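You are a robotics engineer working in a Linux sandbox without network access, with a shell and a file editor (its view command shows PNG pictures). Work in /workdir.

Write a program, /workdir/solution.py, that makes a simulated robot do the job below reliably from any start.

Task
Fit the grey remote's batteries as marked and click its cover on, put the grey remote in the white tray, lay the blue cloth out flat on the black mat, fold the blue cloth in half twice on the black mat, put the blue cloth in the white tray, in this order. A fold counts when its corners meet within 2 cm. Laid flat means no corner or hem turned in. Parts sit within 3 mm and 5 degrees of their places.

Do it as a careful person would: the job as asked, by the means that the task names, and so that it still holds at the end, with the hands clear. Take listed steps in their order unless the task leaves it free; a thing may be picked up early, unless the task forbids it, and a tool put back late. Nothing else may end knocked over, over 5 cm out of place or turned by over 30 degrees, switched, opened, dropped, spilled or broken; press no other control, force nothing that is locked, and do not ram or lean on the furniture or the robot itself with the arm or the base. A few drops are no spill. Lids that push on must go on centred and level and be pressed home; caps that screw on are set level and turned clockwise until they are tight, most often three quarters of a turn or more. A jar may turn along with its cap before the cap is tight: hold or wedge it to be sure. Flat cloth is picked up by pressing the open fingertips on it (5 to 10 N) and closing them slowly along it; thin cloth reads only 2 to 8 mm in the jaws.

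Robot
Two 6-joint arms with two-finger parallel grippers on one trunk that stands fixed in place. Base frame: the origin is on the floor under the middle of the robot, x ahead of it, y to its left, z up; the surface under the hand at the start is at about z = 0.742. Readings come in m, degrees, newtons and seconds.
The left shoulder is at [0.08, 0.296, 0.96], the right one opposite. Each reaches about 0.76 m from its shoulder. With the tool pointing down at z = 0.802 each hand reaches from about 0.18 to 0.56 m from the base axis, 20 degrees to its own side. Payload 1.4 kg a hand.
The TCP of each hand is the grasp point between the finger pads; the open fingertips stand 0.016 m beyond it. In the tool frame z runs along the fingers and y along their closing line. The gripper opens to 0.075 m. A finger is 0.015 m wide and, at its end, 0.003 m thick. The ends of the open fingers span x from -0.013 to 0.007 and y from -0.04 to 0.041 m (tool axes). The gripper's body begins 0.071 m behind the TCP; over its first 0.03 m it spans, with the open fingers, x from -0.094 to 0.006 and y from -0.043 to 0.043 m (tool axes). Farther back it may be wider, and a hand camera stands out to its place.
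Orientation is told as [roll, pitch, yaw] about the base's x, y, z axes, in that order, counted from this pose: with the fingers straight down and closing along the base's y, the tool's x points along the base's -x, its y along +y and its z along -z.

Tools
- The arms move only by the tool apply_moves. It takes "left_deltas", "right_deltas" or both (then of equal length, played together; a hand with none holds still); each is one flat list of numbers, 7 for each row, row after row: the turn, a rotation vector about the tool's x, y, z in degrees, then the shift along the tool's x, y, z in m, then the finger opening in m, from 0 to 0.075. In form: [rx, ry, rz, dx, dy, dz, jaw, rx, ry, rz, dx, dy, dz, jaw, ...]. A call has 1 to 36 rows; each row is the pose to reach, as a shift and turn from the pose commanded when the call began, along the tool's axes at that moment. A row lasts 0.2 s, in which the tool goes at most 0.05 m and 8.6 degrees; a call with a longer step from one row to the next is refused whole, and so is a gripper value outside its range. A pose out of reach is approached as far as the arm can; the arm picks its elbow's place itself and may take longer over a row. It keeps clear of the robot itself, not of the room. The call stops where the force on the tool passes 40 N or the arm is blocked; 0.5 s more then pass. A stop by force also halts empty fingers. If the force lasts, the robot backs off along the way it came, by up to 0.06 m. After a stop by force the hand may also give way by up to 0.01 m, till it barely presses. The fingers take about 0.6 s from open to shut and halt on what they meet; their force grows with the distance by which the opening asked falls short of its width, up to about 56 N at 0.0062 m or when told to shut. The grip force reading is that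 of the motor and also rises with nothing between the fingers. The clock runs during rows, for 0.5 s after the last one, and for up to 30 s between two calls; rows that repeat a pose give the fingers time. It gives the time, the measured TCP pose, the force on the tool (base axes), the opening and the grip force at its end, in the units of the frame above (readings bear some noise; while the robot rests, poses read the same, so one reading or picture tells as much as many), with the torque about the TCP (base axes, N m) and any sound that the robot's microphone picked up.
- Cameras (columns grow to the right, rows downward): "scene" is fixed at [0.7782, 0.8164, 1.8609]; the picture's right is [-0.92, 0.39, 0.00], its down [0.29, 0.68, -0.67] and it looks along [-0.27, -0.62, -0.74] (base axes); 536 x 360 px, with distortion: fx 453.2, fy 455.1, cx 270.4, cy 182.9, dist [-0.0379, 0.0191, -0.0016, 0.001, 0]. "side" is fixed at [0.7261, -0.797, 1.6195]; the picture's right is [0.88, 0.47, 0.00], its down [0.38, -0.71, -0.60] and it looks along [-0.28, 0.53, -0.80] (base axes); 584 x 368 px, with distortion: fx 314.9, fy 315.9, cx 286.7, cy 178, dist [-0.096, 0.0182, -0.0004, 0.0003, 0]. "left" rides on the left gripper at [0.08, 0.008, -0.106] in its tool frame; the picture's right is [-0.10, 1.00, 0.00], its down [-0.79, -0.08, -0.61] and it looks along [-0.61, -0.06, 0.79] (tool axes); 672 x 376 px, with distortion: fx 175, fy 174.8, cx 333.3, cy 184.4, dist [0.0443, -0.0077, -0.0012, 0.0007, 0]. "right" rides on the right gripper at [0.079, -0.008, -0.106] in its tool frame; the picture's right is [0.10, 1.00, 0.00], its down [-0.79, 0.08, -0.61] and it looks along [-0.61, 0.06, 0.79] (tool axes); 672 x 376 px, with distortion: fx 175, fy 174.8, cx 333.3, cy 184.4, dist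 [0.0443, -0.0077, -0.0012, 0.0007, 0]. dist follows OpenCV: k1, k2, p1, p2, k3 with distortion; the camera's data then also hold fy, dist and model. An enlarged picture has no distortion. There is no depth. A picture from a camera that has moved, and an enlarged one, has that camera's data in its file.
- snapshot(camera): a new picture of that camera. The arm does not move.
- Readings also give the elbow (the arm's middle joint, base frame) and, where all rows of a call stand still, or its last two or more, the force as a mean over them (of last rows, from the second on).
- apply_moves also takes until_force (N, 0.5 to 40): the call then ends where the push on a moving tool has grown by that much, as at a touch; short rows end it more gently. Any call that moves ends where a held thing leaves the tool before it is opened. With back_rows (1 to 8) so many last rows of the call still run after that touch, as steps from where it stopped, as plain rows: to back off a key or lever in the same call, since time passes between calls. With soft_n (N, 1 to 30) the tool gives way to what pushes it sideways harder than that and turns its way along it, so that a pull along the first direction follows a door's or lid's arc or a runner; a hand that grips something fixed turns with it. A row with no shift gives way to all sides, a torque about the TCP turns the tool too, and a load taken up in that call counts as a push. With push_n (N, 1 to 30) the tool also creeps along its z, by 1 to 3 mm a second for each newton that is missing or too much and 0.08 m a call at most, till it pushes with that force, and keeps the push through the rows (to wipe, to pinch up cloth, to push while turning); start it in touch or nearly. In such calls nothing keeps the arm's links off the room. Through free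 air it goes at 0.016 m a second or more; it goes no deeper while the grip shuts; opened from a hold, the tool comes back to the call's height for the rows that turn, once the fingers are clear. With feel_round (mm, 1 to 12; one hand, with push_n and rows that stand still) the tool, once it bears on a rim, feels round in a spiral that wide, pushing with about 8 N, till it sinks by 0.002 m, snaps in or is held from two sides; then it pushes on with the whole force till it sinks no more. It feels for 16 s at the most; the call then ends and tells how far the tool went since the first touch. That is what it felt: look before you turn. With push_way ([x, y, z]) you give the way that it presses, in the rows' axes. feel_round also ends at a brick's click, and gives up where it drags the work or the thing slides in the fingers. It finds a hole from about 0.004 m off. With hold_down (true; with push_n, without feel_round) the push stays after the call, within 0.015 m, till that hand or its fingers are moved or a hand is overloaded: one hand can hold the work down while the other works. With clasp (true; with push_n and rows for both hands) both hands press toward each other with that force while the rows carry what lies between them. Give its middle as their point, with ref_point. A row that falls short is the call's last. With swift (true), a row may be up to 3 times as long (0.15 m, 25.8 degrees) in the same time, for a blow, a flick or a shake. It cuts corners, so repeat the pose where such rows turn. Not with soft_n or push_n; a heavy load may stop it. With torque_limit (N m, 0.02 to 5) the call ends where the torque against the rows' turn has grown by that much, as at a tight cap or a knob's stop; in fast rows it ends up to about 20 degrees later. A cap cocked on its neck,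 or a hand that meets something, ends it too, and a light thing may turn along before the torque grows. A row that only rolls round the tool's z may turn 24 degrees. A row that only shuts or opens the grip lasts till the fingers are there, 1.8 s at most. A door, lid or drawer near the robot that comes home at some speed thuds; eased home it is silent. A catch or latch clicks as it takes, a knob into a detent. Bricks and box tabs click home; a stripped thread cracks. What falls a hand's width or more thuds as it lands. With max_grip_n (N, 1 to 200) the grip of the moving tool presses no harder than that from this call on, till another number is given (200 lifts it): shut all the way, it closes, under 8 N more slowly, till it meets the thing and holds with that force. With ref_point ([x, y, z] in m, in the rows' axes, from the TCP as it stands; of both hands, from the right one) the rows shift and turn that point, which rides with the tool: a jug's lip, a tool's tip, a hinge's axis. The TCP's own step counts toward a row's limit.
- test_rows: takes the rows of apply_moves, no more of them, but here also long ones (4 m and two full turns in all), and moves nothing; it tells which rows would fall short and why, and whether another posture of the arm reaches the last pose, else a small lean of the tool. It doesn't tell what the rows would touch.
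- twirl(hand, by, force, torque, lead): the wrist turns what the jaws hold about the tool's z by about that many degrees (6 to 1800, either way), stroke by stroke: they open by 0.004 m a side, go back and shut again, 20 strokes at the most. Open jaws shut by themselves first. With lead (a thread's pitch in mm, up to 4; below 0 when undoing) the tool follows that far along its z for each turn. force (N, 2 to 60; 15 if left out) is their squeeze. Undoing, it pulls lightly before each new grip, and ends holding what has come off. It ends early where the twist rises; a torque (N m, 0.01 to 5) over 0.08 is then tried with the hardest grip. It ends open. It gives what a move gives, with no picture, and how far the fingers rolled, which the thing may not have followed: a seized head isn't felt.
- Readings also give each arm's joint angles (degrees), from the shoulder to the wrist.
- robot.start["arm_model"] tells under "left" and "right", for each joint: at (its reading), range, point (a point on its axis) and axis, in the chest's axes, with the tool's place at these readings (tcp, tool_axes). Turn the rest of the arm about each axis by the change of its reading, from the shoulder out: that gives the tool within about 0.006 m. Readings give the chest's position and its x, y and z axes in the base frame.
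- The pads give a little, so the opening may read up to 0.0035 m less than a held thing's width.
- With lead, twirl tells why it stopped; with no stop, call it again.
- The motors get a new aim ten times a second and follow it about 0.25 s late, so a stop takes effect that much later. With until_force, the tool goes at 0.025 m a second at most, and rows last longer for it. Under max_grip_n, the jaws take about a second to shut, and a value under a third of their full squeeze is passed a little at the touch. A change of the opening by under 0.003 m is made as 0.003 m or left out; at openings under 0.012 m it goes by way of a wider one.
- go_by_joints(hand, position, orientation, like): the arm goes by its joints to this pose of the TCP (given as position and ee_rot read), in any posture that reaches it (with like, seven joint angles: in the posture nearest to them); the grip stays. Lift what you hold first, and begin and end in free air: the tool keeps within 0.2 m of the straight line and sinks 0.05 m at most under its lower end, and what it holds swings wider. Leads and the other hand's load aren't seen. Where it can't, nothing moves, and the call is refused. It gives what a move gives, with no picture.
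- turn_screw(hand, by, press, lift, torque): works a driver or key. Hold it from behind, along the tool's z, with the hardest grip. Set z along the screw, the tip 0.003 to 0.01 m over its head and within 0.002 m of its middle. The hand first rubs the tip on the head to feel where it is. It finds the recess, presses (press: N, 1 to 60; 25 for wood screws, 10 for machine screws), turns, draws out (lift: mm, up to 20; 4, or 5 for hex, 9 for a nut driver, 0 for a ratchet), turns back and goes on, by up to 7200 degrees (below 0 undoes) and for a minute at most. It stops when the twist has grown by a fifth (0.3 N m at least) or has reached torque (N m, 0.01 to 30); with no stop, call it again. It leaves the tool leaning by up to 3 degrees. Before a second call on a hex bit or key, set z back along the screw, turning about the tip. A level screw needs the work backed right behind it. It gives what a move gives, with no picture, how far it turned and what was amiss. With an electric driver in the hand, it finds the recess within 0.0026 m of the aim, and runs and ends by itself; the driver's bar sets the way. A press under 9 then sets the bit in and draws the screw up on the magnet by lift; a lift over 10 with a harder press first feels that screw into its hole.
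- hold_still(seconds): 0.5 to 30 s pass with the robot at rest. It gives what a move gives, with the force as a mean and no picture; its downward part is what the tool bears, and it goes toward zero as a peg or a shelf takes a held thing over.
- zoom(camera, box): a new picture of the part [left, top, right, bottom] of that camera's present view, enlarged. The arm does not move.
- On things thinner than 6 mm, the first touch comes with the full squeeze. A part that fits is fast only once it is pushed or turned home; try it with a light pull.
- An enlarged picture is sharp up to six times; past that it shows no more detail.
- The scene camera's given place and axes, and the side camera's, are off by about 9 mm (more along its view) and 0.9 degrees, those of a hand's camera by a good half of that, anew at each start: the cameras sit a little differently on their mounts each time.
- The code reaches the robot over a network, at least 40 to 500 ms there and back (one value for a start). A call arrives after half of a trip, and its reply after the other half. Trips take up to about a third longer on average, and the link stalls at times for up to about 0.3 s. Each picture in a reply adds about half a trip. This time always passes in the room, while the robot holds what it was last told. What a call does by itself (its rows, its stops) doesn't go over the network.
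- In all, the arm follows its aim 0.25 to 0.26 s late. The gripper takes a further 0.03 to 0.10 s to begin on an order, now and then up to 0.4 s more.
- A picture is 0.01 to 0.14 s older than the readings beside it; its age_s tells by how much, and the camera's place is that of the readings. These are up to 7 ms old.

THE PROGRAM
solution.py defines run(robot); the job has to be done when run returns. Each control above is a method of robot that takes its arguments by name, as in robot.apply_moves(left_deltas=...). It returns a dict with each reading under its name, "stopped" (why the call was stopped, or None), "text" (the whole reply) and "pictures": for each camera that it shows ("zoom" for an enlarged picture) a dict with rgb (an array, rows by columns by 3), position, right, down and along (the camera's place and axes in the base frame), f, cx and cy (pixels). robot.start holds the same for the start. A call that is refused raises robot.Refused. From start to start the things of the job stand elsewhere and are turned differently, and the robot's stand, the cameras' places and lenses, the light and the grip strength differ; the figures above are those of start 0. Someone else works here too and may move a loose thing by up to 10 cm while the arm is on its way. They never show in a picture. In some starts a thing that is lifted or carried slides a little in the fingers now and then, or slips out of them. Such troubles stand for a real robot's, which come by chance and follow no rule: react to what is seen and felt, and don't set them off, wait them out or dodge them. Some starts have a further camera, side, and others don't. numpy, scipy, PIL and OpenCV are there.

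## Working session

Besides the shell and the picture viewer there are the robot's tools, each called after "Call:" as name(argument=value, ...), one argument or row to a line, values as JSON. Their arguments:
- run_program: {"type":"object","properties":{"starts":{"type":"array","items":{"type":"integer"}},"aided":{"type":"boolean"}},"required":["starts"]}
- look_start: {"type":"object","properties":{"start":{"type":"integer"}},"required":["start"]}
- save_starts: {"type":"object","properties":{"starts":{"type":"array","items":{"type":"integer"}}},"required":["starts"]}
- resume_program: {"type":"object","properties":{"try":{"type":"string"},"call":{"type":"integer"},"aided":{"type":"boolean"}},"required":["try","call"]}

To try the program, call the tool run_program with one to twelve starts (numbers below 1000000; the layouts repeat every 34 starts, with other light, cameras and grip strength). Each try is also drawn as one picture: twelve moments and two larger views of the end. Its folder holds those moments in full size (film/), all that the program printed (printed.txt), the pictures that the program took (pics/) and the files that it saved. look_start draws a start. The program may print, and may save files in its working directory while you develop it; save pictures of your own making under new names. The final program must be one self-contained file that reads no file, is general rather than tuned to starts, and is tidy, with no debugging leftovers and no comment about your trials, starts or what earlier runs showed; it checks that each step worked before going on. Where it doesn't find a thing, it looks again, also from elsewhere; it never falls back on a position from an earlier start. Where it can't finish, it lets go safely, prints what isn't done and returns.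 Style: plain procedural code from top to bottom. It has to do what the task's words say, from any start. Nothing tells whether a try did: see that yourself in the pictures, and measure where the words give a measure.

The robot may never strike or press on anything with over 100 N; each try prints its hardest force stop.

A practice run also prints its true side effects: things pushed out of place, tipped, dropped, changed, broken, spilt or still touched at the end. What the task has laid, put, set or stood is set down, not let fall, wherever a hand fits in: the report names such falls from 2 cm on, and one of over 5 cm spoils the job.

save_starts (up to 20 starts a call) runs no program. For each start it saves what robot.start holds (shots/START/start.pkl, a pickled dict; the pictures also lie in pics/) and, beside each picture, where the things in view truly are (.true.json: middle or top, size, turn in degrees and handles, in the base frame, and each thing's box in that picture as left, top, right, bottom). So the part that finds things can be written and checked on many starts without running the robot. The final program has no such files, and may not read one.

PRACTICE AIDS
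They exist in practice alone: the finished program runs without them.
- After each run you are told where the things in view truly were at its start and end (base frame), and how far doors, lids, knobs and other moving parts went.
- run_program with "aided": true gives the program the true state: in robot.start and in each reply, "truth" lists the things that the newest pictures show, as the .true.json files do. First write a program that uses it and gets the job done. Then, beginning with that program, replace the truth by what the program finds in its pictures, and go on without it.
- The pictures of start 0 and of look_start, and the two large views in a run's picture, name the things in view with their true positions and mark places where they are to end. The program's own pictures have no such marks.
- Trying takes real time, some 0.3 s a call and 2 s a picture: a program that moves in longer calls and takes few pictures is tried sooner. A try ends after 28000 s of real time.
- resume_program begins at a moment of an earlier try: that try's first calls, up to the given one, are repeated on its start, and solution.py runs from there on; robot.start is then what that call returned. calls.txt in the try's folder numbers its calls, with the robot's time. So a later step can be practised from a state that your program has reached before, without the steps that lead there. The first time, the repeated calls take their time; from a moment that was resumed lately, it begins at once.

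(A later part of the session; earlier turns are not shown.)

```bash
cd /workdir; cat src/30_camera.py
```

```text
# ---------------------------------------------------------------- cameras

def lens_of(picture):
    matrix = np.array([[picture["f"], 0, picture["cx"]], [0, picture.get("fy") or picture["f"], picture["cy"]], [0, 0, 1]])
    distortion = np.zeros(5) if picture.get("dist") is None else np.array(picture["dist"], float)
    return SimpleNamespace(matrix=matrix, distortion=distortion, size=np.array(picture["rgb"].shape[1::-1]))


def given_pose(picture):
    u, _, v = np.linalg.svd(np.column_stack([picture["right"], picture["down"], picture["along"]]))
    pose = shift(picture["position"])
    pose[:3, :3] = u @ v
    return pose


def mount(hand, errors=None):
    """The camera's true pose in the tool frame."""
    errors = S.errors[hand] if errors is None else errors
    return shift(errors[12:15] / 1000) @ twist(errors[15:18]) @ S.mount[hand]


def camera(name):
    """A view without a picture: where a camera now stands, and its lens."""
    pose = now(name) @ mount(name) if name in HANDS else S.fixed[name]
    return SimpleNamespace(name=name, pose=pose, lens=S.lens[name])


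def view_of(name, picture):
    if name in HANDS:
        note_joints(name, given_pose(picture) @ inv(S.mount[name]))
    view = camera(name)
    view.rgb, view.lens = picture["rgb"], lens_of(picture)
    view.arms = {hand: (S.link[hand].copy(), gap(hand)) for hand in HANDS}
    return view


def look(name):
    return view_of(name, listen(S.robot.snapshot(camera=name))["pictures"][name])


def look_closely(name, points):
    """An enlarged picture that holds the given points, as far as the camera sees them."""
    view = camera(name)
    pixels = project(view, points)
    pixels = np.clip(pixels[np.isfinite(pixels[:, 0])], 0, view.lens.size)
    if not len(pixels):
        return look(name)
    low, high = pixels.min(0), pixels.max(0)
    half = view.lens.size / 2 * np.clip(((high - low + 2) / view.lens.size).max(), 1 / 6, 1)
    if half[0] > view.lens.size[0] / 2.4:
        return look(name)
    middle = np.clip((low + high) / 2, half, view.lens.size - half)
    box = [int(round(v)) for v in (*(middle - half), *(middle + half))]
    return view_of(name, listen(S.robot.zoom(camera=name, box=box))["pictures"]["zoom"])


def pixels_of(lens, local):
    """Pixels of points given in the camera's own axes; NaN far outside its field."""
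    depth = np.where(local[..., 2] > 0.35 * np.linalg.norm(local, axis=-1), local[..., 2], np.nan)
    x, y = local[..., 0] / depth, local[..., 1] / depth
    k1, k2, p1, p2, k3 = lens.distortion
    r2 = x * x + y * y
    scale = 1 + r2 * (k1 + r2 * (k2 + r2 * k3))
    x, y = x * scale + 2 * p1 * x * y + p2 * (r2 + 2 * x * x), y * scale + p1 * (r2 + 2 * y * y) + 2 * p2 * x * y
    return np.stack([lens.matrix[0, 0] * x + lens.matrix[0, 2], lens.matrix[1, 1] * y + lens.matrix[1, 2]], -1)


def project(view, points):
    return pixels_of(view.lens, carry(inv(view.pose), points))


def rays(view, pixels):
    flat = cv2.undistortPoints(np.asarray(pixels, float).reshape(-1, 1, 2), view.lens.matrix, view.lens.distortion)[:, 0]
    return unit(np.column_stack([flat, np.ones(len(flat))]) @ view.pose[:3, :3].T)


def on_plane(view, pixels, z):
    along = rays(view, pixels)
    return place(view.pose) + along * ((z - view.pose[2, 3]) / along[:, 2:])


def sample(image, pixels):
    """Image values at pixels; NaN outside the picture."""
    pixels = np.nan_to_num(pixels, nan=-9.0)
    return map_coordinates(image, [pixels[..., 1], pixels[..., 0]], order=1, cval=np.nan, output=np.float32)


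def gripper_hulls(opening):
    """Convex pieces, in the tool frame, that enclose the fingers and the gripper's body."""
    fingers = [np.vstack([box_corners((-0.009, 0.008), (side * (opening / 2 - 0.001), side * (opening / 2 + 0.005)), [TIP + 0.001]),
                          box_corners((-0.075, 0.01), (side * (opening / 2 - 0.002), side * (opening / 2 + 0.04)), [-0.06])])
               for side in (-1, 1)]
    return fingers + [box_corners((-0.096, 0.008), (-0.05, 0.05), (-0.05, -0.2))]


def cover_up(mask, view, hull):
    """Mark the pixels that a convex body hides."""
    mixed = hull[:, None, None] + (hull[None, :, None] - hull[:, None, None]) * np.linspace(0, 0.5, 7)[:, None]
    pixels = project(view, mixed.reshape(-1, 3))
    pixels = pixels[np.isfinite(pixels[:, 0])]
    if len(pixels) > 2:
        cv2.fillConvexPoly(mask, cv2.convexHull(np.round(pixels).astype(np.int32)), 1)


def hidden_by_robot(view):
    """Mask of the pixels that the grippers, the arms and their platform may hide."""
    mask = np.zeros(view.rgb.shape[:2], np.uint8)
    for hand, (q, opening) in view.arms.items():
        pose = true_pose(hand, q)
        hulls = [carry(pose, hull) for hull in gripper_hulls(opening)]
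        if hand != view.name:
            ball = box_corners(*[(-0.035, 0.035)] * 3)
            joints = chain(hand, q)[1]
            hulls += [np.vstack([ball + a, ball + b]) for a, b in zip(joints[:4], joints[1:5])]
            hulls.append(carry(pose, box_corners((0, 0.1), (-0.02, 0.02), (-0.09, -0.14))))
        else:
            hulls += [carry(footing(hand, S.errors[hand]), box_corners((0.05, 0.167), (y, y + 0.11), PLATFORM[:, 2]))
                      for y in np.arange(-0.44, 0.4, 0.11)]
        for hull in hulls:
            cover_up(mask, view, hull)
    return mask > 0


def shades(view, blur=0.8):
    """Brightness and colour shares of a picture, NaN where the robot hides the room."""
    rgb = cv2.GaussianBlur(view.rgb.astype(np.float32), (0, 0), blur) / S.tint[view.name] + 2
    rgb[hidden_by_robot(view)] = np.nan
    red, green, blue = np.moveaxis(rgb / rgb.sum(2, keepdims=True), 2, 0)
    greenness = green - (red + blue) / 2
    return SimpleNamespace(light=rgb.mean(2), green=greenness, blue=blue - red - 0.35 * greenness, red=red - green,
                           pale=rgb.min(2) / np.nanpercentile(rgb[::4, ::4, 1], 80))


def outline(size_x, size_y, count, margin=0.03):
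    """Points along the edges of a centred rectangle, and the outward direction at each."""
    along = np.linspace(margin - 0.5, 0.5 - margin, count)
    points, outward = [], []
    for direction in (X, Y, -X, -Y):
        points.append((direction / 2 + np.outer(along, np.cross(Z, direction))) * [size_x, size_y, 0])
        outward.append(np.tile(direction, (count, 1)))
    return np.vstack(points), np.vstack(outward)


def find_edges(image, middle, normal, reach, or_falls=False):
    """Where the image rises most steeply along each normal, within `reach` pixels, and by how much."""
    offsets = np.arange(-reach - 2, reach + 2.1, 0.5)
    profile = sample(image, middle[:, None] + offsets[:, None] * normal[:, None])
    slope = np.nan_to_num(profile[:, 4:] - profile[:, :-4])
    slope = np.abs(slope) if or_falls else slope
    best = slope.argmax(1)
    near = np.abs(np.arange(slope.shape[1]) - best[:, None]) < 5
    weight = np.clip(slope - 0.6 * slope.max(1, keepdims=True), 0, None) * near
    offset = (weight * offsets[2:-2]).sum(1) / (weight.sum(1) + 1e-9)
    usable = (best > 0) & (best < slope.shape[1] - 1) & np.isfinite(profile).all(1)
    return middle + offset[:, None] * normal, np.where(usable, slope.max(1), 0)


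def edge_misses(view, pose, points, found, normal):
    return np.nan_to_num(((project(view, carry(pose, points)) - found) * normal).sum(1))


# ---------------------------------------------------------------- calibration on the mat

ERROR_MEAN = np.r_[0, 0, 0.2, -1, 0, 0, -4, 0, -0.5, 0, -0.85, 0, np.zeros(6)]
ERROR_SPREAD = np.r_[0.4, 0.4, 0.4, 2.2, 2.2, 2.2, 20, 20, 4, 0.3, 0.4, 1, 4, 4, 4, 0.3, 0.3, 0.3]
MAT_EDGE, MAT_OUT = outline(MAT_SIZE, MAT_SIZE, 60)
MAT_EDGE[:, 2] = TABLE_Z - MAT_Z  # the outline that shows is the mat's foot


def mat_contrast(view, green, pose, band=0.014):
    """How well a mat at `pose` shows as a colourless square within the green top."""
    outer = sample(green, project(view, carry(pose, MAT_EDGE + band * MAT_OUT)))
    inner = sample(green, project(view, carry(pose, MAT_EDGE - band * MAT_OUT)))
    return np.nansum(np.clip(outer, 0, 0.07) - np.clip(inner, 0, 0.07))


def mat_edges(view, seen, pose, reach):
    image = seen.green if reach > 4 else np.log(seen.light)
    middle = project(view, carry(pose, MAT_EDGE))
    along = unit(project(view, carry(pose, MAT_EDGE + 0.001 * np.cross(Z, MAT_OUT))) - middle)
    normal = along[:, ::-1] * [-1, 1]
    found, strength = find_edges(image, middle, normal, reach)
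    good = (strength > 0) & (sample(seen.green, found + 3 * normal) > 0.045) & (np.abs(sample(seen.green, found - 3 * normal)) < 0.035)
    return MAT_EDGE[good], found[good], normal[good]


def learn_tint(view):
    """The mat is grey, so its colour in a picture is the camera's colour cast."""
    pixels = project(view, carry(S.mat, MAT_EDGE * 0.9))
    colour = np.array([np.nanmedian(sample(view.rgb[..., k], pixels)) for k in range(3)], np.float32)
    S.tint[view.name] = colour / colour.mean()


def pose_from_mat(view, reaches=(10, 5, 2.5, 2.5)):
    """The camera pose at which the mat's edges fit the picture, and how firmly they fix it; None if they don't."""
    seen, step = shades(view), np.zeros(6)
    trial = SimpleNamespace(lens=view.lens, pose=view.pose)

    def misses(step):
        trial.pose = view.pose @ nudge(step)
        return np.r_[edge_misses(trial, S.mat, *edges), step / [50, 50, 50, 10, 10, 10]]

    for reach in reaches:
        trial.pose = view.pose @ nudge(step)
        edges = mat_edges(trial, seen, S.mat, reach)
        if len(edges[0]) < 50:
            return None
        fit = least_squares(misses, step, loss="cauchy", f_scale=reach / 8)
        step = fit.x
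    if np.median(np.abs(fit.fun)) > 0.3:
        return None
    spread = np.linalg.inv(fit.jac.T @ fit.jac) * 0.3 ** 2 + np.diag([0.3, 0.3, 0.3, 0.06, 0.06, 0.06]) ** 2
    return view.pose @ nudge(step), np.linalg.cholesky(np.linalg.inv(spread)).T


def find_mat(views):
    """Search the table for the mat in the fixed cameras' pictures, then correct their poses by it."""
    cell = 0.005
    xs, ys = np.arange(0, 1.0, cell), np.arange(-0.7, 0.7, cell)
    grid = np.stack([*np.meshgrid(xs, ys), np.full((len(ys), len(xs)), MAT_Z)], -1)
    green = sum(np.nan_to_num(np.clip(sample(shades(view).green, project(view, grid)), 0, 0.07) - 0.035) for view in views)
    best = (-np.inf, None)
    for yaw in range(-45, 45, 3):
        kernel = np.zeros((131, 131), np.float32)
        for size, value in ((MAT_SIZE + 0.05, 1), (MAT_SIZE, -1), (MAT_SIZE - 0.05, -0.15)):
            corners = cv2.boxPoints(((65, 65), (size / cell, size / cell), yaw))
            cv2.fillConvexPoly(kernel, np.round(corners).astype(np.int32), value)
        _, score, _, (i, j) = cv2.minMaxLoc(cv2.filter2D(green, -1, kernel, borderType=cv2.BORDER_CONSTANT))
        if score > best[0]:
            best = (score, shift(xs[i], ys[j], MAT_Z) @ turn(2, yaw))
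    S.mat = best[1]
    for reach in (10, 5):
        edges = [(view, mat_edges(view, shades(view), S.mat, reach)) for view in views]
        fit = least_squares(lambda v: np.concatenate([v / 99] + [edge_misses(view, S.mat @ nudge([*v[:2], 0, 0, 0, v[2]]), *found)
                                                               for view, found in edges]), np.zeros(3), loss="soft_l1", f_scale=3)
        S.mat = S.mat @ nudge([*fit.x[:2], 0, 0, 0, fit.x[2]])
    fits = {view.name: pose_from_mat(view) for view in views}
    for view in views:
        learn_tint(view)
    S.fixed.update({name: fit[0] for name, fit in fits.items() if fit})
    return any(fits.values())


def park(hand, jaw=None):
    travel(hand, tool([0.27, 0.42 * SIDE[hand], 1.0], 10 * SIDE[hand], 10), jaw)


def calibration_poses(hand):
    """Poses of very unlike attitudes, each placed so that the hand's camera sees much of the mat."""
    side, edge = SIDE[hand], carry(S.mat, MAT_EDGE[::4])
    towards = heading(place(S.mat) - SHOULDER[hand])
    spots = box_corners(np.arange(0.3, 0.56, 0.06), side * np.arange(-0.12, 0.25, 0.06), (0.89, 0.94, 1.0))

    def edges_in_view(pose):
        trial = SimpleNamespace(lens=S.lens[hand], pose=pose @ mount(hand))
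        pixels = project(trial, edge) / trial.lens.size
        inside = (np.abs(pixels - 0.5) < 0.47).all(1) & ((pixels[:, 1] < 0.42) | (np.abs(pixels[:, 0] - 0.5) > 0.24))
        return np.sqrt(inside.reshape(4, -1).sum(1)).sum()

    for twisted, lean, sideways in ((0, 10, 0), (-45, 20, 15), (-90, -15, -15), (-40, -25, 0),
                                    (0, -20, -25), (45, -15, 20), (90, 0, -10), (20, 25, 0)):
        attitude = turn(2, towards + side * twisted) @ turn(0, side * sideways) @ tool([0, 0, 0], 0, lean)
        poses = [pose for pose in (shift(spot) @ attitude for spot in spots) if room(hand, pose) > 6]
        if poses:
            yield max(poses, key=edges_in_view)


def calibrate(hand):
    """Fit the arm's joint offsets and its mount and camera errors to several views of the mat."""
    sightings = []

    def misses(errors):
        parts = [(errors - ERROR_MEAN) / ERROR_SPREAD]
        for q, pose, weight in sightings:
            off = inv(pose) @ true_pose(hand, q, errors) @ mount(hand, errors)
            parts.append(weight @ np.r_[place(off) * 1000, twist_of(off)])
        return np.concatenate(parts)

    for pose in calibration_poses(hand):
        travel(hand, pose, pause=3)
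        view = look(hand)
        if not sightings:
            green, q, start = shades(view, 2).green, S.link[hand], view.pose
            guesses = [true_pose(hand, q + np.r_[0, 0, 0, offset]) @ mount(hand) for offset in box_corners(*[range(-6, 7, 2)] * 3)]
            view.pose = max(guesses, key=lambda guess: mat_contrast(SimpleNamespace(lens=view.lens, pose=guess), green, S.mat))
        fit = pose_from_mat(view)
        if fit:
            view.pose = fit[0]
            learn_tint(view)
            sightings.append((S.link[hand].copy(), *fit))
            S.errors[hand] = least_squares(misses, S.errors[hand], loss="soft_l1", f_scale=2, x_scale=ERROR_SPREAD, max_nfev=12).x
    DBG('calib', hand, len(sightings), np.round(S.errors[hand], 2), np.round(np.abs(misses(S.errors[hand])[18:]).reshape(-1, 6).max(1), 1))
    if len(sightings) < 3:
        raise Failed(f"the {hand} camera could not be calibrated on the mat")


def get_bearings():
    for hand in HANDS:
        resync(hand)
    follow({hand: swing(hand, tool([0.27, 0.42 * SIDE[hand], 1.0], 10 * SIDE[hand], 10)) for hand in HANDS}, pause=2)
    if not find_mat([look(name) for name in S.fixed]):
        raise Failed("the black mat was not found")
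    for hand in ("right", "left"):
        calibrate(hand)
        park(hand)
```

```bash
cd /workdir; cat src/60_see.py src/70_hold.py
```

```text
# ---------------------------------------------------------------- seeing the cloth

CLOTH = 0.31  # the length of its sides
BLUE = 0.075  # from this share of blue on, a pixel shows the cloth


def square(middle, half):
    return at_height(middle, MAT_Z) + box_corners((-half, half), (-half, half), [0])


def blue_maps(views, grid):
    return np.array([sample(shades(view, 0.6).blue, project(view, grid)) for view in views])


def footprint(views):
    """The largest patch of the table that every camera which sees it shows as blue; None if there is none."""
    grid = np.dstack([TABLE, np.full(TABLE.shape[:2], MAT_Z + 0.002)])
    maps = blue_maps(views, grid)
    blue = ~(maps < BLUE).any(0) & (maps > BLUE).any(0) & S.table
    count, labels, stats, _ = cv2.connectedComponentsWithStats(blue.astype(np.uint8))
    if count < 2 or stats[1:, 4].max() * CELL ** 2 < 0.04 * CLOTH ** 2:
        return None
    mask = labels == 1 + stats[1:, 4].argmax()
    contour = max(cv2.findContours(mask.astype(np.uint8), cv2.RETR_EXTERNAL, cv2.CHAIN_APPROX_NONE)[0], key=len)[::-1, 0]
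    rim = grid[contour[:, 1], contour[:, 0]]
    rim = (np.roll(rim, 1, 0) + 2 * rim + np.roll(rim, -1, 0)) / 4
    length = np.r_[0, np.cumsum(np.linalg.norm(np.roll(rim, -1, 0) - rim, axis=1))]
    rim = np.column_stack([np.interp(np.arange(0, length[-1], CELL), length[:-1], rim[:, k], period=length[-1]) for k in range(3)])
    depth = cv2.distanceTransform(mask.astype(np.uint8), cv2.DIST_L2, 3)
    return SimpleNamespace(points=grid[mask], core=grid[depth > 0.6 * depth.max()], middle=grid[mask].mean(0), rim=rim,
                           corners=corners_of(rim), area=mask.sum() * CELL ** 2 / CLOTH ** 2)


def corners_of(rim):
    """The places where an outline juts out, counter-clockwise: their tip, inward way, angle and bluntness."""
    ahead, behind = unit(np.roll(rim, -10, 0) - rim), unit(np.roll(rim, 10, 0) - rim)
    bend = 180 - np.degrees(np.arctan2(np.cross(ahead, behind)[:, 2], (ahead * behind).sum(1))) % 360
    bend += np.linspace(0, 1e-6, len(bend))
    corners = []
    for k in np.flatnonzero(bend > 25):
        if bend[k] == np.take(bend, range(k - 10, k + 11), mode="wrap").max():
            near, far = (np.take(rim, [k + n, k - n], 0, mode="wrap") for n in (4, 18))
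            sides = unit(far - near)
            along = np.linalg.lstsq(np.column_stack([sides[0], -sides[1]]), near[1] - near[0], rcond=None)[0]
            corners.append(SimpleNamespace(tip=rim[k], inward=unit((far - rim[k]).sum(0)), blunt=np.linalg.norm(near[0] + along[0] * sides[0] - rim[k]),
                                           angle=np.degrees(np.arccos(np.clip(sides[0] @ sides[1], -1, 1)))))
    return corners


def stand_back():
    """Lift both hands to where their cameras overlook the mat."""
    paths, apart_way = {}, unit(at_height(place(aim("left")) - place(aim("right")), 0))
    for hand in HANDS:
        resync(hand)
        clear = reaching(hand, shift(0.03 * SIDE[hand] * apart_way + max(0.86 - fingertips(hand)[2], 0) * Z) @ aim(hand))
        point = at_height(place(S.mat) + [-0.17, 0.21 * SIDE[hand], 0], 1.03)
        point = np.clip(point, [0.28, -0.38, 0], [0.34, 0.3, 2])
        overlook = leaning(hand, point, 0.7 * heading(place(S.mat) - point), 12 * unit(at_height(place(S.mat) - point, 0)))
        paths[hand] = swing(hand, *[clear] * reachable(hand, clear, 1), overlook)
    if not follow(paths, {hand: OPEN for hand in HANDS}, pause=2):
        raise Failed("an arm was stopped on its way")


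def survey():
    """The cloth's footprint, if it lies on the mat or close to it."""
    stand_back()
    views = [look_closely(name, square(place(S.mat), 0.25)) for name in S.lens]
    cloth = footprint(views)
    draw_survey(cloth, views)
    return cloth if cloth and np.abs(carry(inv(S.mat), cloth.middle)[:2]).max() < 0.2 else None


def find_heap():
    """Find the cloth anywhere on the table, looking from more and more places."""
    for hand in HANDS:
        for pose in [None] + vantage_poses(hand):
            if pose is not None:
                park(OTHER[hand])
                travel(hand, pose, pause=2)
            views = [look(name) for name in S.lens]
            cloth = footprint(views)
            draw_survey(cloth, views)
            if cloth and cloth.area > 0.1:
                return cloth
    raise Failed("the blue cloth was not found")


def blue_near(hand, guess, reach):
    """The points within reach of `guess` where the hand's camera shows the cloth."""
    steps = np.arange(-reach, reach, 0.001)
    grid = at_height(guess, MAT_Z + 0.002) + box_corners(steps, steps, [0])
    grid = grid[np.linalg.norm((grid - guess)[:, :2], axis=1) < reach]
    view = look_closely(hand, square(guess, reach)); LAST[:] = [view]
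    return grid[blue_maps([view], grid)[0] > 0.11]


def tip_of(points, guess, inward):
    """The point near `guess` that juts out farthest against the way `inward`."""
    if len(points) < 50:
        raise Failed("the cloth is not where it was")
    return points[np.argsort(points @ inward + 0.1 * np.linalg.norm(points - guess, axis=1))[:5]].mean(0)


def four_corners(cloth):
    """The corners of the rectangle about the cloth, counter-clockwise from the near left one, and its own tips nearest to them."""
    box = np.insert(cv2.boxPoints(cv2.minAreaRect(cloth.rim[:, :2].astype(np.float32))), 2, cloth.middle[2], 1)
    angles = [(heading(point - cloth.middle) - 90) % 360 for point in box]
    box = box[np.argsort(angles)]
    return box, np.array([cloth.rim[np.linalg.norm(cloth.rim - point, axis=1).argmin()] for point in box])


def is_rectangle(cloth, long, short, slack):
    """Whether the cloth lies on the mat as a rectangle with about these sides."""
    box, tips = four_corners(cloth)
    sides = np.linalg.norm(tips - np.roll(tips, 1, 0), axis=1)
    sides = np.roll(sides, int(sides[1] + sides[3] > sides[0] + sides[2]))
    fill = cloth.area * CLOTH ** 2 / cv2.contourArea(tips[:, :2].astype(np.float32))
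    DBG('  rect', np.round(sides * 1000), 'fill %.2f' % fill, 'box', np.round(np.linalg.norm(box - tips, axis=1) * 1000))
    on_mat = np.abs(carry(inv(S.mat), cloth.rim)[:, :2]).max() < MAT_SIZE / 2
    return on_mat and np.abs(sides - [long, short] * 2).max() < slack and abs(fill - 1) < slack / short + 0.02


def flaws(cloth):
    """The corners that an outspread cloth's hems point to, how far it falls short of each, and how far the hems stray from straight."""
    box, hems, stray = four_corners(cloth)[0], [], []
    for start, end in zip(box, np.roll(box, -1, 0)):
        inward = np.cross(Z, unit(end - start))
        along, depth = (cloth.rim - start) @ (end - start) / np.linalg.norm(end - start) ** 2, (cloth.rim - start) @ inward
        hem = (np.abs(along - 0.5) < 0.38) & (depth < 0.1)
        slope, offset = np.polyfit(along[hem], depth[hem], 1)
        hems.append((start + offset * inward, end - start + slope * inward))
        stray.append(np.abs(depth - offset - slope * along)[hem].max())
    corners = np.array([a + u * np.linalg.lstsq(np.column_stack([u, -v]), b - a, rcond=None)[0][0]
                        for (a, u), (b, v) in zip(np.roll(hems, 1, 0), hems)])
    short = [((corner - cloth.rim) @ unit(corner - corners.mean(0))).min() for corner in corners]
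    return corners, np.array(short), max(stray)


def is_folded(cloth, times):
    """Whether the cloth lies on the mat, flat or folded in half once or twice. The longer it takes, the more curl may pass as flat."""
    if cloth is None or abs(cloth.area * 2 ** times - 1) > (0.25 if times else 0.1):
        return False
    if times:
        return is_rectangle(cloth, CLOTH / times, CLOTH / 2, 0.03)
    _, short, stray = flaws(cloth); DBG('  flaws', np.round(short * 1000), round(stray * 1000), 'slack', round(S.slack * 1000))
    return is_rectangle(cloth, CLOTH, CLOTH, 0.04) and max(*short, stray, (1.02 - cloth.area) / 4) < S.slack


# ---------------------------------------------------------------- handling the cloth

OUTSIDE = 0.009  # to scoop up a hem, one fingertip comes down this far outside it and the other on the cloth
LAYER = 0.0008  # the height that each further layer adds under a fingertip
LENGTH = 0.285  # the cloth hangs this far down from two hands that hold its hem


def tips_of(pose):
    return carry(pose, [0, 0, TIP])


def swung(pose, tilt):
    """A pose turned about its fingertips, so that they point along `tilt` by as many degrees more as it is long."""
    return shift(tips_of(pose)) @ twist(np.cross(tilt, Z)) @ shift(-tips_of(pose)) @ pose


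def reaching(hand, pose, margin=2):
    """A pose swung outward as far as the arm's reach demands."""
    out = unit(at_height(tips_of(pose) - SHOULDER[hand], 0))
    enough = next((lean for lean in range(0, 121, 8) if room(hand, swung(pose, lean * out)) > margin), 0)
    options = (swung(pose, lean * out) for lean in range(max(enough - 7, 0), enough + 1))
    return next((option for option in options if room(hand, option) > margin), pose)


def leaning(hand, point, yaw, tilt=np.zeros(3)):
    """The pose with the fingertips at a point, as near to this yaw and tilt as the arm can."""
    azimuth = heading(point - SHOULDER[hand])
    return reaching(hand, swung(by_tips(tool(point, azimuth + np.clip(wrap(yaw - azimuth), -100, 100))), tilt), 5)


def arms_apart(poses):
    return apart(*(np.vstack(balls(hand, joints_for(hand, pose))) for hand, pose in poses.items()))


def pinch_pose(hand, point, yaw):
    """The most upright pose of this yaw with both fingertips on the table about a point; None if there is none."""
    if abs(wrap(yaw - heading(point - SHOULDER[hand]))) < 110:
        for lean in sorted(range(-20, 55, 5), key=abs):
            pose = by_tips(tool(at_height(point, MAT_Z) + 0.007 * abs(np.sin(np.radians(lean))) * (Z + way(yaw)), yaw, lean))
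            if reachable(hand, pose, 5):
                return pose
    return None


def scoop_at(corner, yaw, depth=0.031, opening=0.04, layers=1):
    """A way to take a corner: the fingers close along `inward`, on a line that passes `depth` behind its tip."""
    inward = way(yaw + 90) * np.copysign(1, way(yaw + 90) @ corner.inward)
    return SimpleNamespace(tip=corner.tip, behind=corner.inward, yaw=yaw, inward=inward, depth=depth, opening=opening, layers=layers)


def scoop_pose(hand, points, scoop):
    through = scoop.tip + scoop.depth * scoop.behind
    ahead, aside = (points - through) @ scoop.inward, (points - through) @ way(scoop.yaw)
    hem = ahead[(np.abs(aside) < 0.009) & (ahead > -scoop.depth - 0.015)].min(initial=0)
    return pinch_pose(hand, through + (hem - OUTSIDE + scoop.opening / 2) * scoop.inward, scoop.yaw)


def check_holds(done):
    if min(gap(hand) for hand in S.holds) < 0.0008:
        raise Failed("the cloth slipped out of the fingers")
    if not done:
        raise Failed("an arm was stopped while it led the cloth")


def nip(hand, pose, opening, inward=np.zeros(3), layers=1):
    """Press the open fingertips on the table, close them slowly along it and lift what they have caught a little.

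    The finger on the side `inward` pins the layers where it is, and the hand rolls so that the other one stays down
    on the table and takes them all along. Returns where the fingertips met, or None if they are empty."""
    def closed_to(jaw, up=0.0):
        roll = np.degrees(np.arctan(LAYER * (layers - 1) / max(jaw + 0.003, 0.016)))
        return reaching(hand, shift(inward * (opening - jaw) / 2 + up * Z) @ swung(pose, roll * inward))

    glide(hand, closed_to(opening, 0.06), opening)
    go(hand, closed_to(opening, 0.012), step=0.012, pause=1)
    settle(hand, closed_to(opening, 0.012), 0.002, 2, 0.004)
    if np.linalg.norm((tips_of(now(hand)) - tips_of(pose))[:2]) > 0.012:
        raise Failed(f"the {hand} hand cannot get at the cloth")
    go(hand, closed_to(opening, -0.003), step=0.005, pause=1); peek(hand)
    press(hand, 8)
    push = bearing(hand, S.link[hand], 3.2 * inward - 8 * Z) - joints_for(hand, closed_to(opening))
    for _ in range(3):
        jaws = [*np.arange(gap(hand) - 0.005, 0.008, -0.005), 0]
        if play({hand: [joints_for(hand, closed_to(jaw)) + push for jaw in jaws]}, {hand: jaws}, max_grip_n=200):
            break
    grip(hand, 0, max_grip_n=45); off = (place(now(hand)) - place(closed_to(0))) * 1000
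    met = tips_of(now(hand))
    press(hand, 0)
    go(hand, closed_to(0, 0.012), step=0.006)
    resync(hand); peek(hand); DBG('  nip', hand, opening, 'gap', gap(hand), 'in %.0f up %.0f' % (off @ inward, off[2]))
    return met if gap(hand) > 0.0008 else None


def above(hand, pose, subject, height=0.075):
    """A pose above a pinch from which the camera also sees the point `subject`."""
    backward = unit(at_height(pose[:3, 0], 0))
    return reaching(hand, shift(height * Z + max((subject - tips_of(pose)) @ backward - 0.012, 0) * backward) @ pose)


def look_at_corner(hand, pose, tip, inward, leeway, reach=0.05, jaw=None):
    """Look closely at a corner from above a pose. Returns its tip and the cloth's points about it."""
    rise(hand, MAT_Z + 0.07)
    travel(hand, above(hand, pose, tip), jaw, pause=1)
    points = blue_near(hand, tip, reach)
    found = tip_of(points[np.linalg.norm(points - tip, axis=1) < 0.05], tip, inward); PEEK[0] and mark(LAST[0], [tip, found])
    if np.linalg.norm(found - tip) > leeway:
        raise Failed("the cloth has moved")
    return found, points


def take(hand, cloth, scoop, leeway=0.035):
    """Scoop up a corner, after a close look at where it lies by now. Returns how wide a hem the fingers hold."""
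    points = cloth.points
    for _ in range(3):
        pose = scoop_pose(hand, points, scoop)
        if pose is None:
            break
        scoop.tip, points = look_at_corner(hand, pose, scoop.tip, scoop.behind, leeway, 0.04 + scoop.depth, scoop.opening)
        pose = scoop_pose(hand, points, scoop)
        met = None if pose is None else nip(hand, pose, scoop.opening, scoop.inward, scoop.layers)
        if met is not None:
            S.holds.append(hand)
            return (met - tips_of(pose)) @ scoop.inward + scoop.opening / 2 - OUTSIDE
        scoop.opening, scoop.depth, leeway = min(scoop.opening + 0.01, OPEN), scoop.depth + 0.004, 0.04
    raise Failed("the cloth could not be pinched")


def station(point, height, facing, span=0.0, roll=0.0):
    """Where the cloth is held up: across the way `facing`, with the hands `span` apart and their tips swung that way by `roll`."""
    return np.r_[at_height(point, MAT_Z + height), facing, span, roll]


def hold_poses(row, hands):
    """The poses of the holding hands at a station. Two hands lean away from each other when they are close."""
    middle, facing, span, roll = row[:3], *row[3:]
    poses = {}
    for hand in hands:
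        across = SIDE[hand] * way(facing + 90) * (len(hands) - 1)
        yaw = facing + 90 * SIDE[hand] * (1 if len(hands) == 1 else -1)
        for less in np.arange(roll, -1, -4):
            poses[hand] = leaning(hand, middle + across * span / 2, yaw, less * way(facing) - across * np.interp(span, (0.12, 0.27), (42, 0)))
            if reachable(hand, poses[hand], clear=0.019):
                break
    return poses


def start_leading(height, least_x=0.0):
    """Bring the holding hands into their carrying attitudes, at a height above where they stand."""
    tips = np.array([fingertips(hand) for hand in HANDS if hand in S.holds])
    facing = heading(tips[0] - tips[-1]) - 90 if len(tips) > 1 else heading(aim(S.holds[0])[:3, 1]) - 90 - 90 * SIDE[S.holds[0]]
    S.station = station(np.maximum(tips.mean(0), [least_x, -1, 0]), height, wrap(facing), 0.95 * np.linalg.norm(tips[0] - tips[-1]))
    done = follow(together({hand: swing(hand, pose, step=0.02) for hand, pose in hold_poses(S.station, S.holds).items()}))
    check_holds(done)


def lead(*stations, step=0.025, pause=0):
    """Lead the held cloth through stations."""
    paths, start = {hand: [] for hand in S.holds}, S.station
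    for goal in stations:
        goal = np.r_[goal[:3], start[3] + wrap(goal[3] - start[3]), goal[4:]]
        count = int(np.linalg.norm((goal - start) * [1, 1, 1, 0.004, 1, 0.002]) / step) + 1
        for row in np.linspace(start, goal, count + 1)[1:]:
            for hand, pose in hold_poses(row, S.holds).items():
                paths[hand] += track(hand, [pose])
        start = goal
    S.station = start
    check_holds(follow(paths, pause=pause))


def measured_span():
    return np.linalg.norm(tips_of(now("left")) - tips_of(now("right")))


def stretch():
    """Draw the hands apart till the cloth holds them back, and return the span at which it is just taut."""
    for span in np.arange(S.station[4] + 0.015, 0.43, 0.018):
        lead(np.r_[S.station[:4], span, 0], pause=1)
        if measured_span() < span - 0.012:
            break
    DBG('   span', round(measured_span(), 3))
    return measured_span() - 0.004


def let_go(backward=1):
    """Open the fingers a little and draw them off, away from the cloth, so that the hem unrolls."""
    back = -backward * way(S.station[3])
    ways = [hold_poses(np.r_[S.station[:3] + far * back + up * Z, S.station[3:5], part * S.station[5]], S.holds)
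            for far, up, part in ((0.015, 0.012, 1), (0.02, 0.06, 0.5))]
    hands, S.holds = S.holds, []
    play({hand: [S.command[hand]] * 2 for hand in hands}, {hand: max(gap(hand) + 0.012, 0.016) for hand in hands})
    follow(together({hand: swing(hand, *(poses[hand] for poses in ways), step=0.012) for hand in hands}))


def give_up_holds():
    """After a mishap: lower what is still held onto the mat, let go and lift the hands clear."""
    S.holds = [hand for hand in S.holds if gap(hand) > 0.0008]
    try:
        height = max([fingertips(hand)[2] - MAT_Z for hand in S.holds], default=0)
        if height > 0.04:
            for hand in set(HANDS) - set(S.holds):
                rise(hand, 0.9)
                park(hand)
            start_leading(height)
            lead(station(work_middle(), height, *S.station[3:5]), station(work_middle(), 0.03, *S.station[3:5]))
    except Failed as trouble:
        print(trouble)
    S.holds = []
    play({hand: [S.command[hand]] * 2 for hand in HANDS}, {hand: 0.04 for hand in HANDS})
    for hand in sorted(HANDS, key=lambda hand: -fingertips(hand)[2]):
        rise(hand, 0.8)


def splay(hand, pose):
    """Flatten the ridge that a pinch has left: press on either side of it and open the fingers."""
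    glide_or_fail(hand, shift(0, 0, 0.05) @ pose, shift(0, 0, 0.015) @ pose, jaw=0.03, step=0.012, pause=1)
    glide_or_fail(hand, pose, step=0.005, pause=1)
    press(hand, 7)
    play({hand: [S.command[hand]] * 10}, {hand: np.linspace(0.03, OPEN, 10)})
    unpin(hand)


def slanted(hand, point, height, lean=45):
    """A pose in which the hand leans back toward its shoulder, out of the other one's way."""
    out = heading(point - SHOULDER[hand])
    return leaning(hand, at_height(point, MAT_Z + height), out, lean * way(out))


def glide_or_fail(hand, *poses, **options):
    if not go(hand, *poses, **options):
        raise Failed(f"the {hand} hand was stopped on the cloth")


def pin(hand, point):
    """Hold the cloth down with the closed fingertips."""
    rise(hand, MAT_Z + 0.06)
    glide(hand, slanted(hand, point, 0.06), 0)
    glide_or_fail(hand, slanted(hand, point, 0.001), step=0.008, pause=1)
    press(hand, 7)


def stroke(hand, start, end):
    """Draw the closed fingertips over the cloth, from one pose on the mat to another."""
    glide(hand, reaching(hand, shift(0, 0, 0.045) @ start), 0)
    glide_or_fail(hand, shift(0, 0, 0.014) @ start, step=0.012)
    glide_or_fail(hand, start, step=0.005, pause=1)
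    glide_or_fail(hand, end, step=0.007)
    rise(hand, MAT_Z + 0.05)


def unpin(hand):
    press(hand, 0)
    rise(hand, MAT_Z + 0.08)
```

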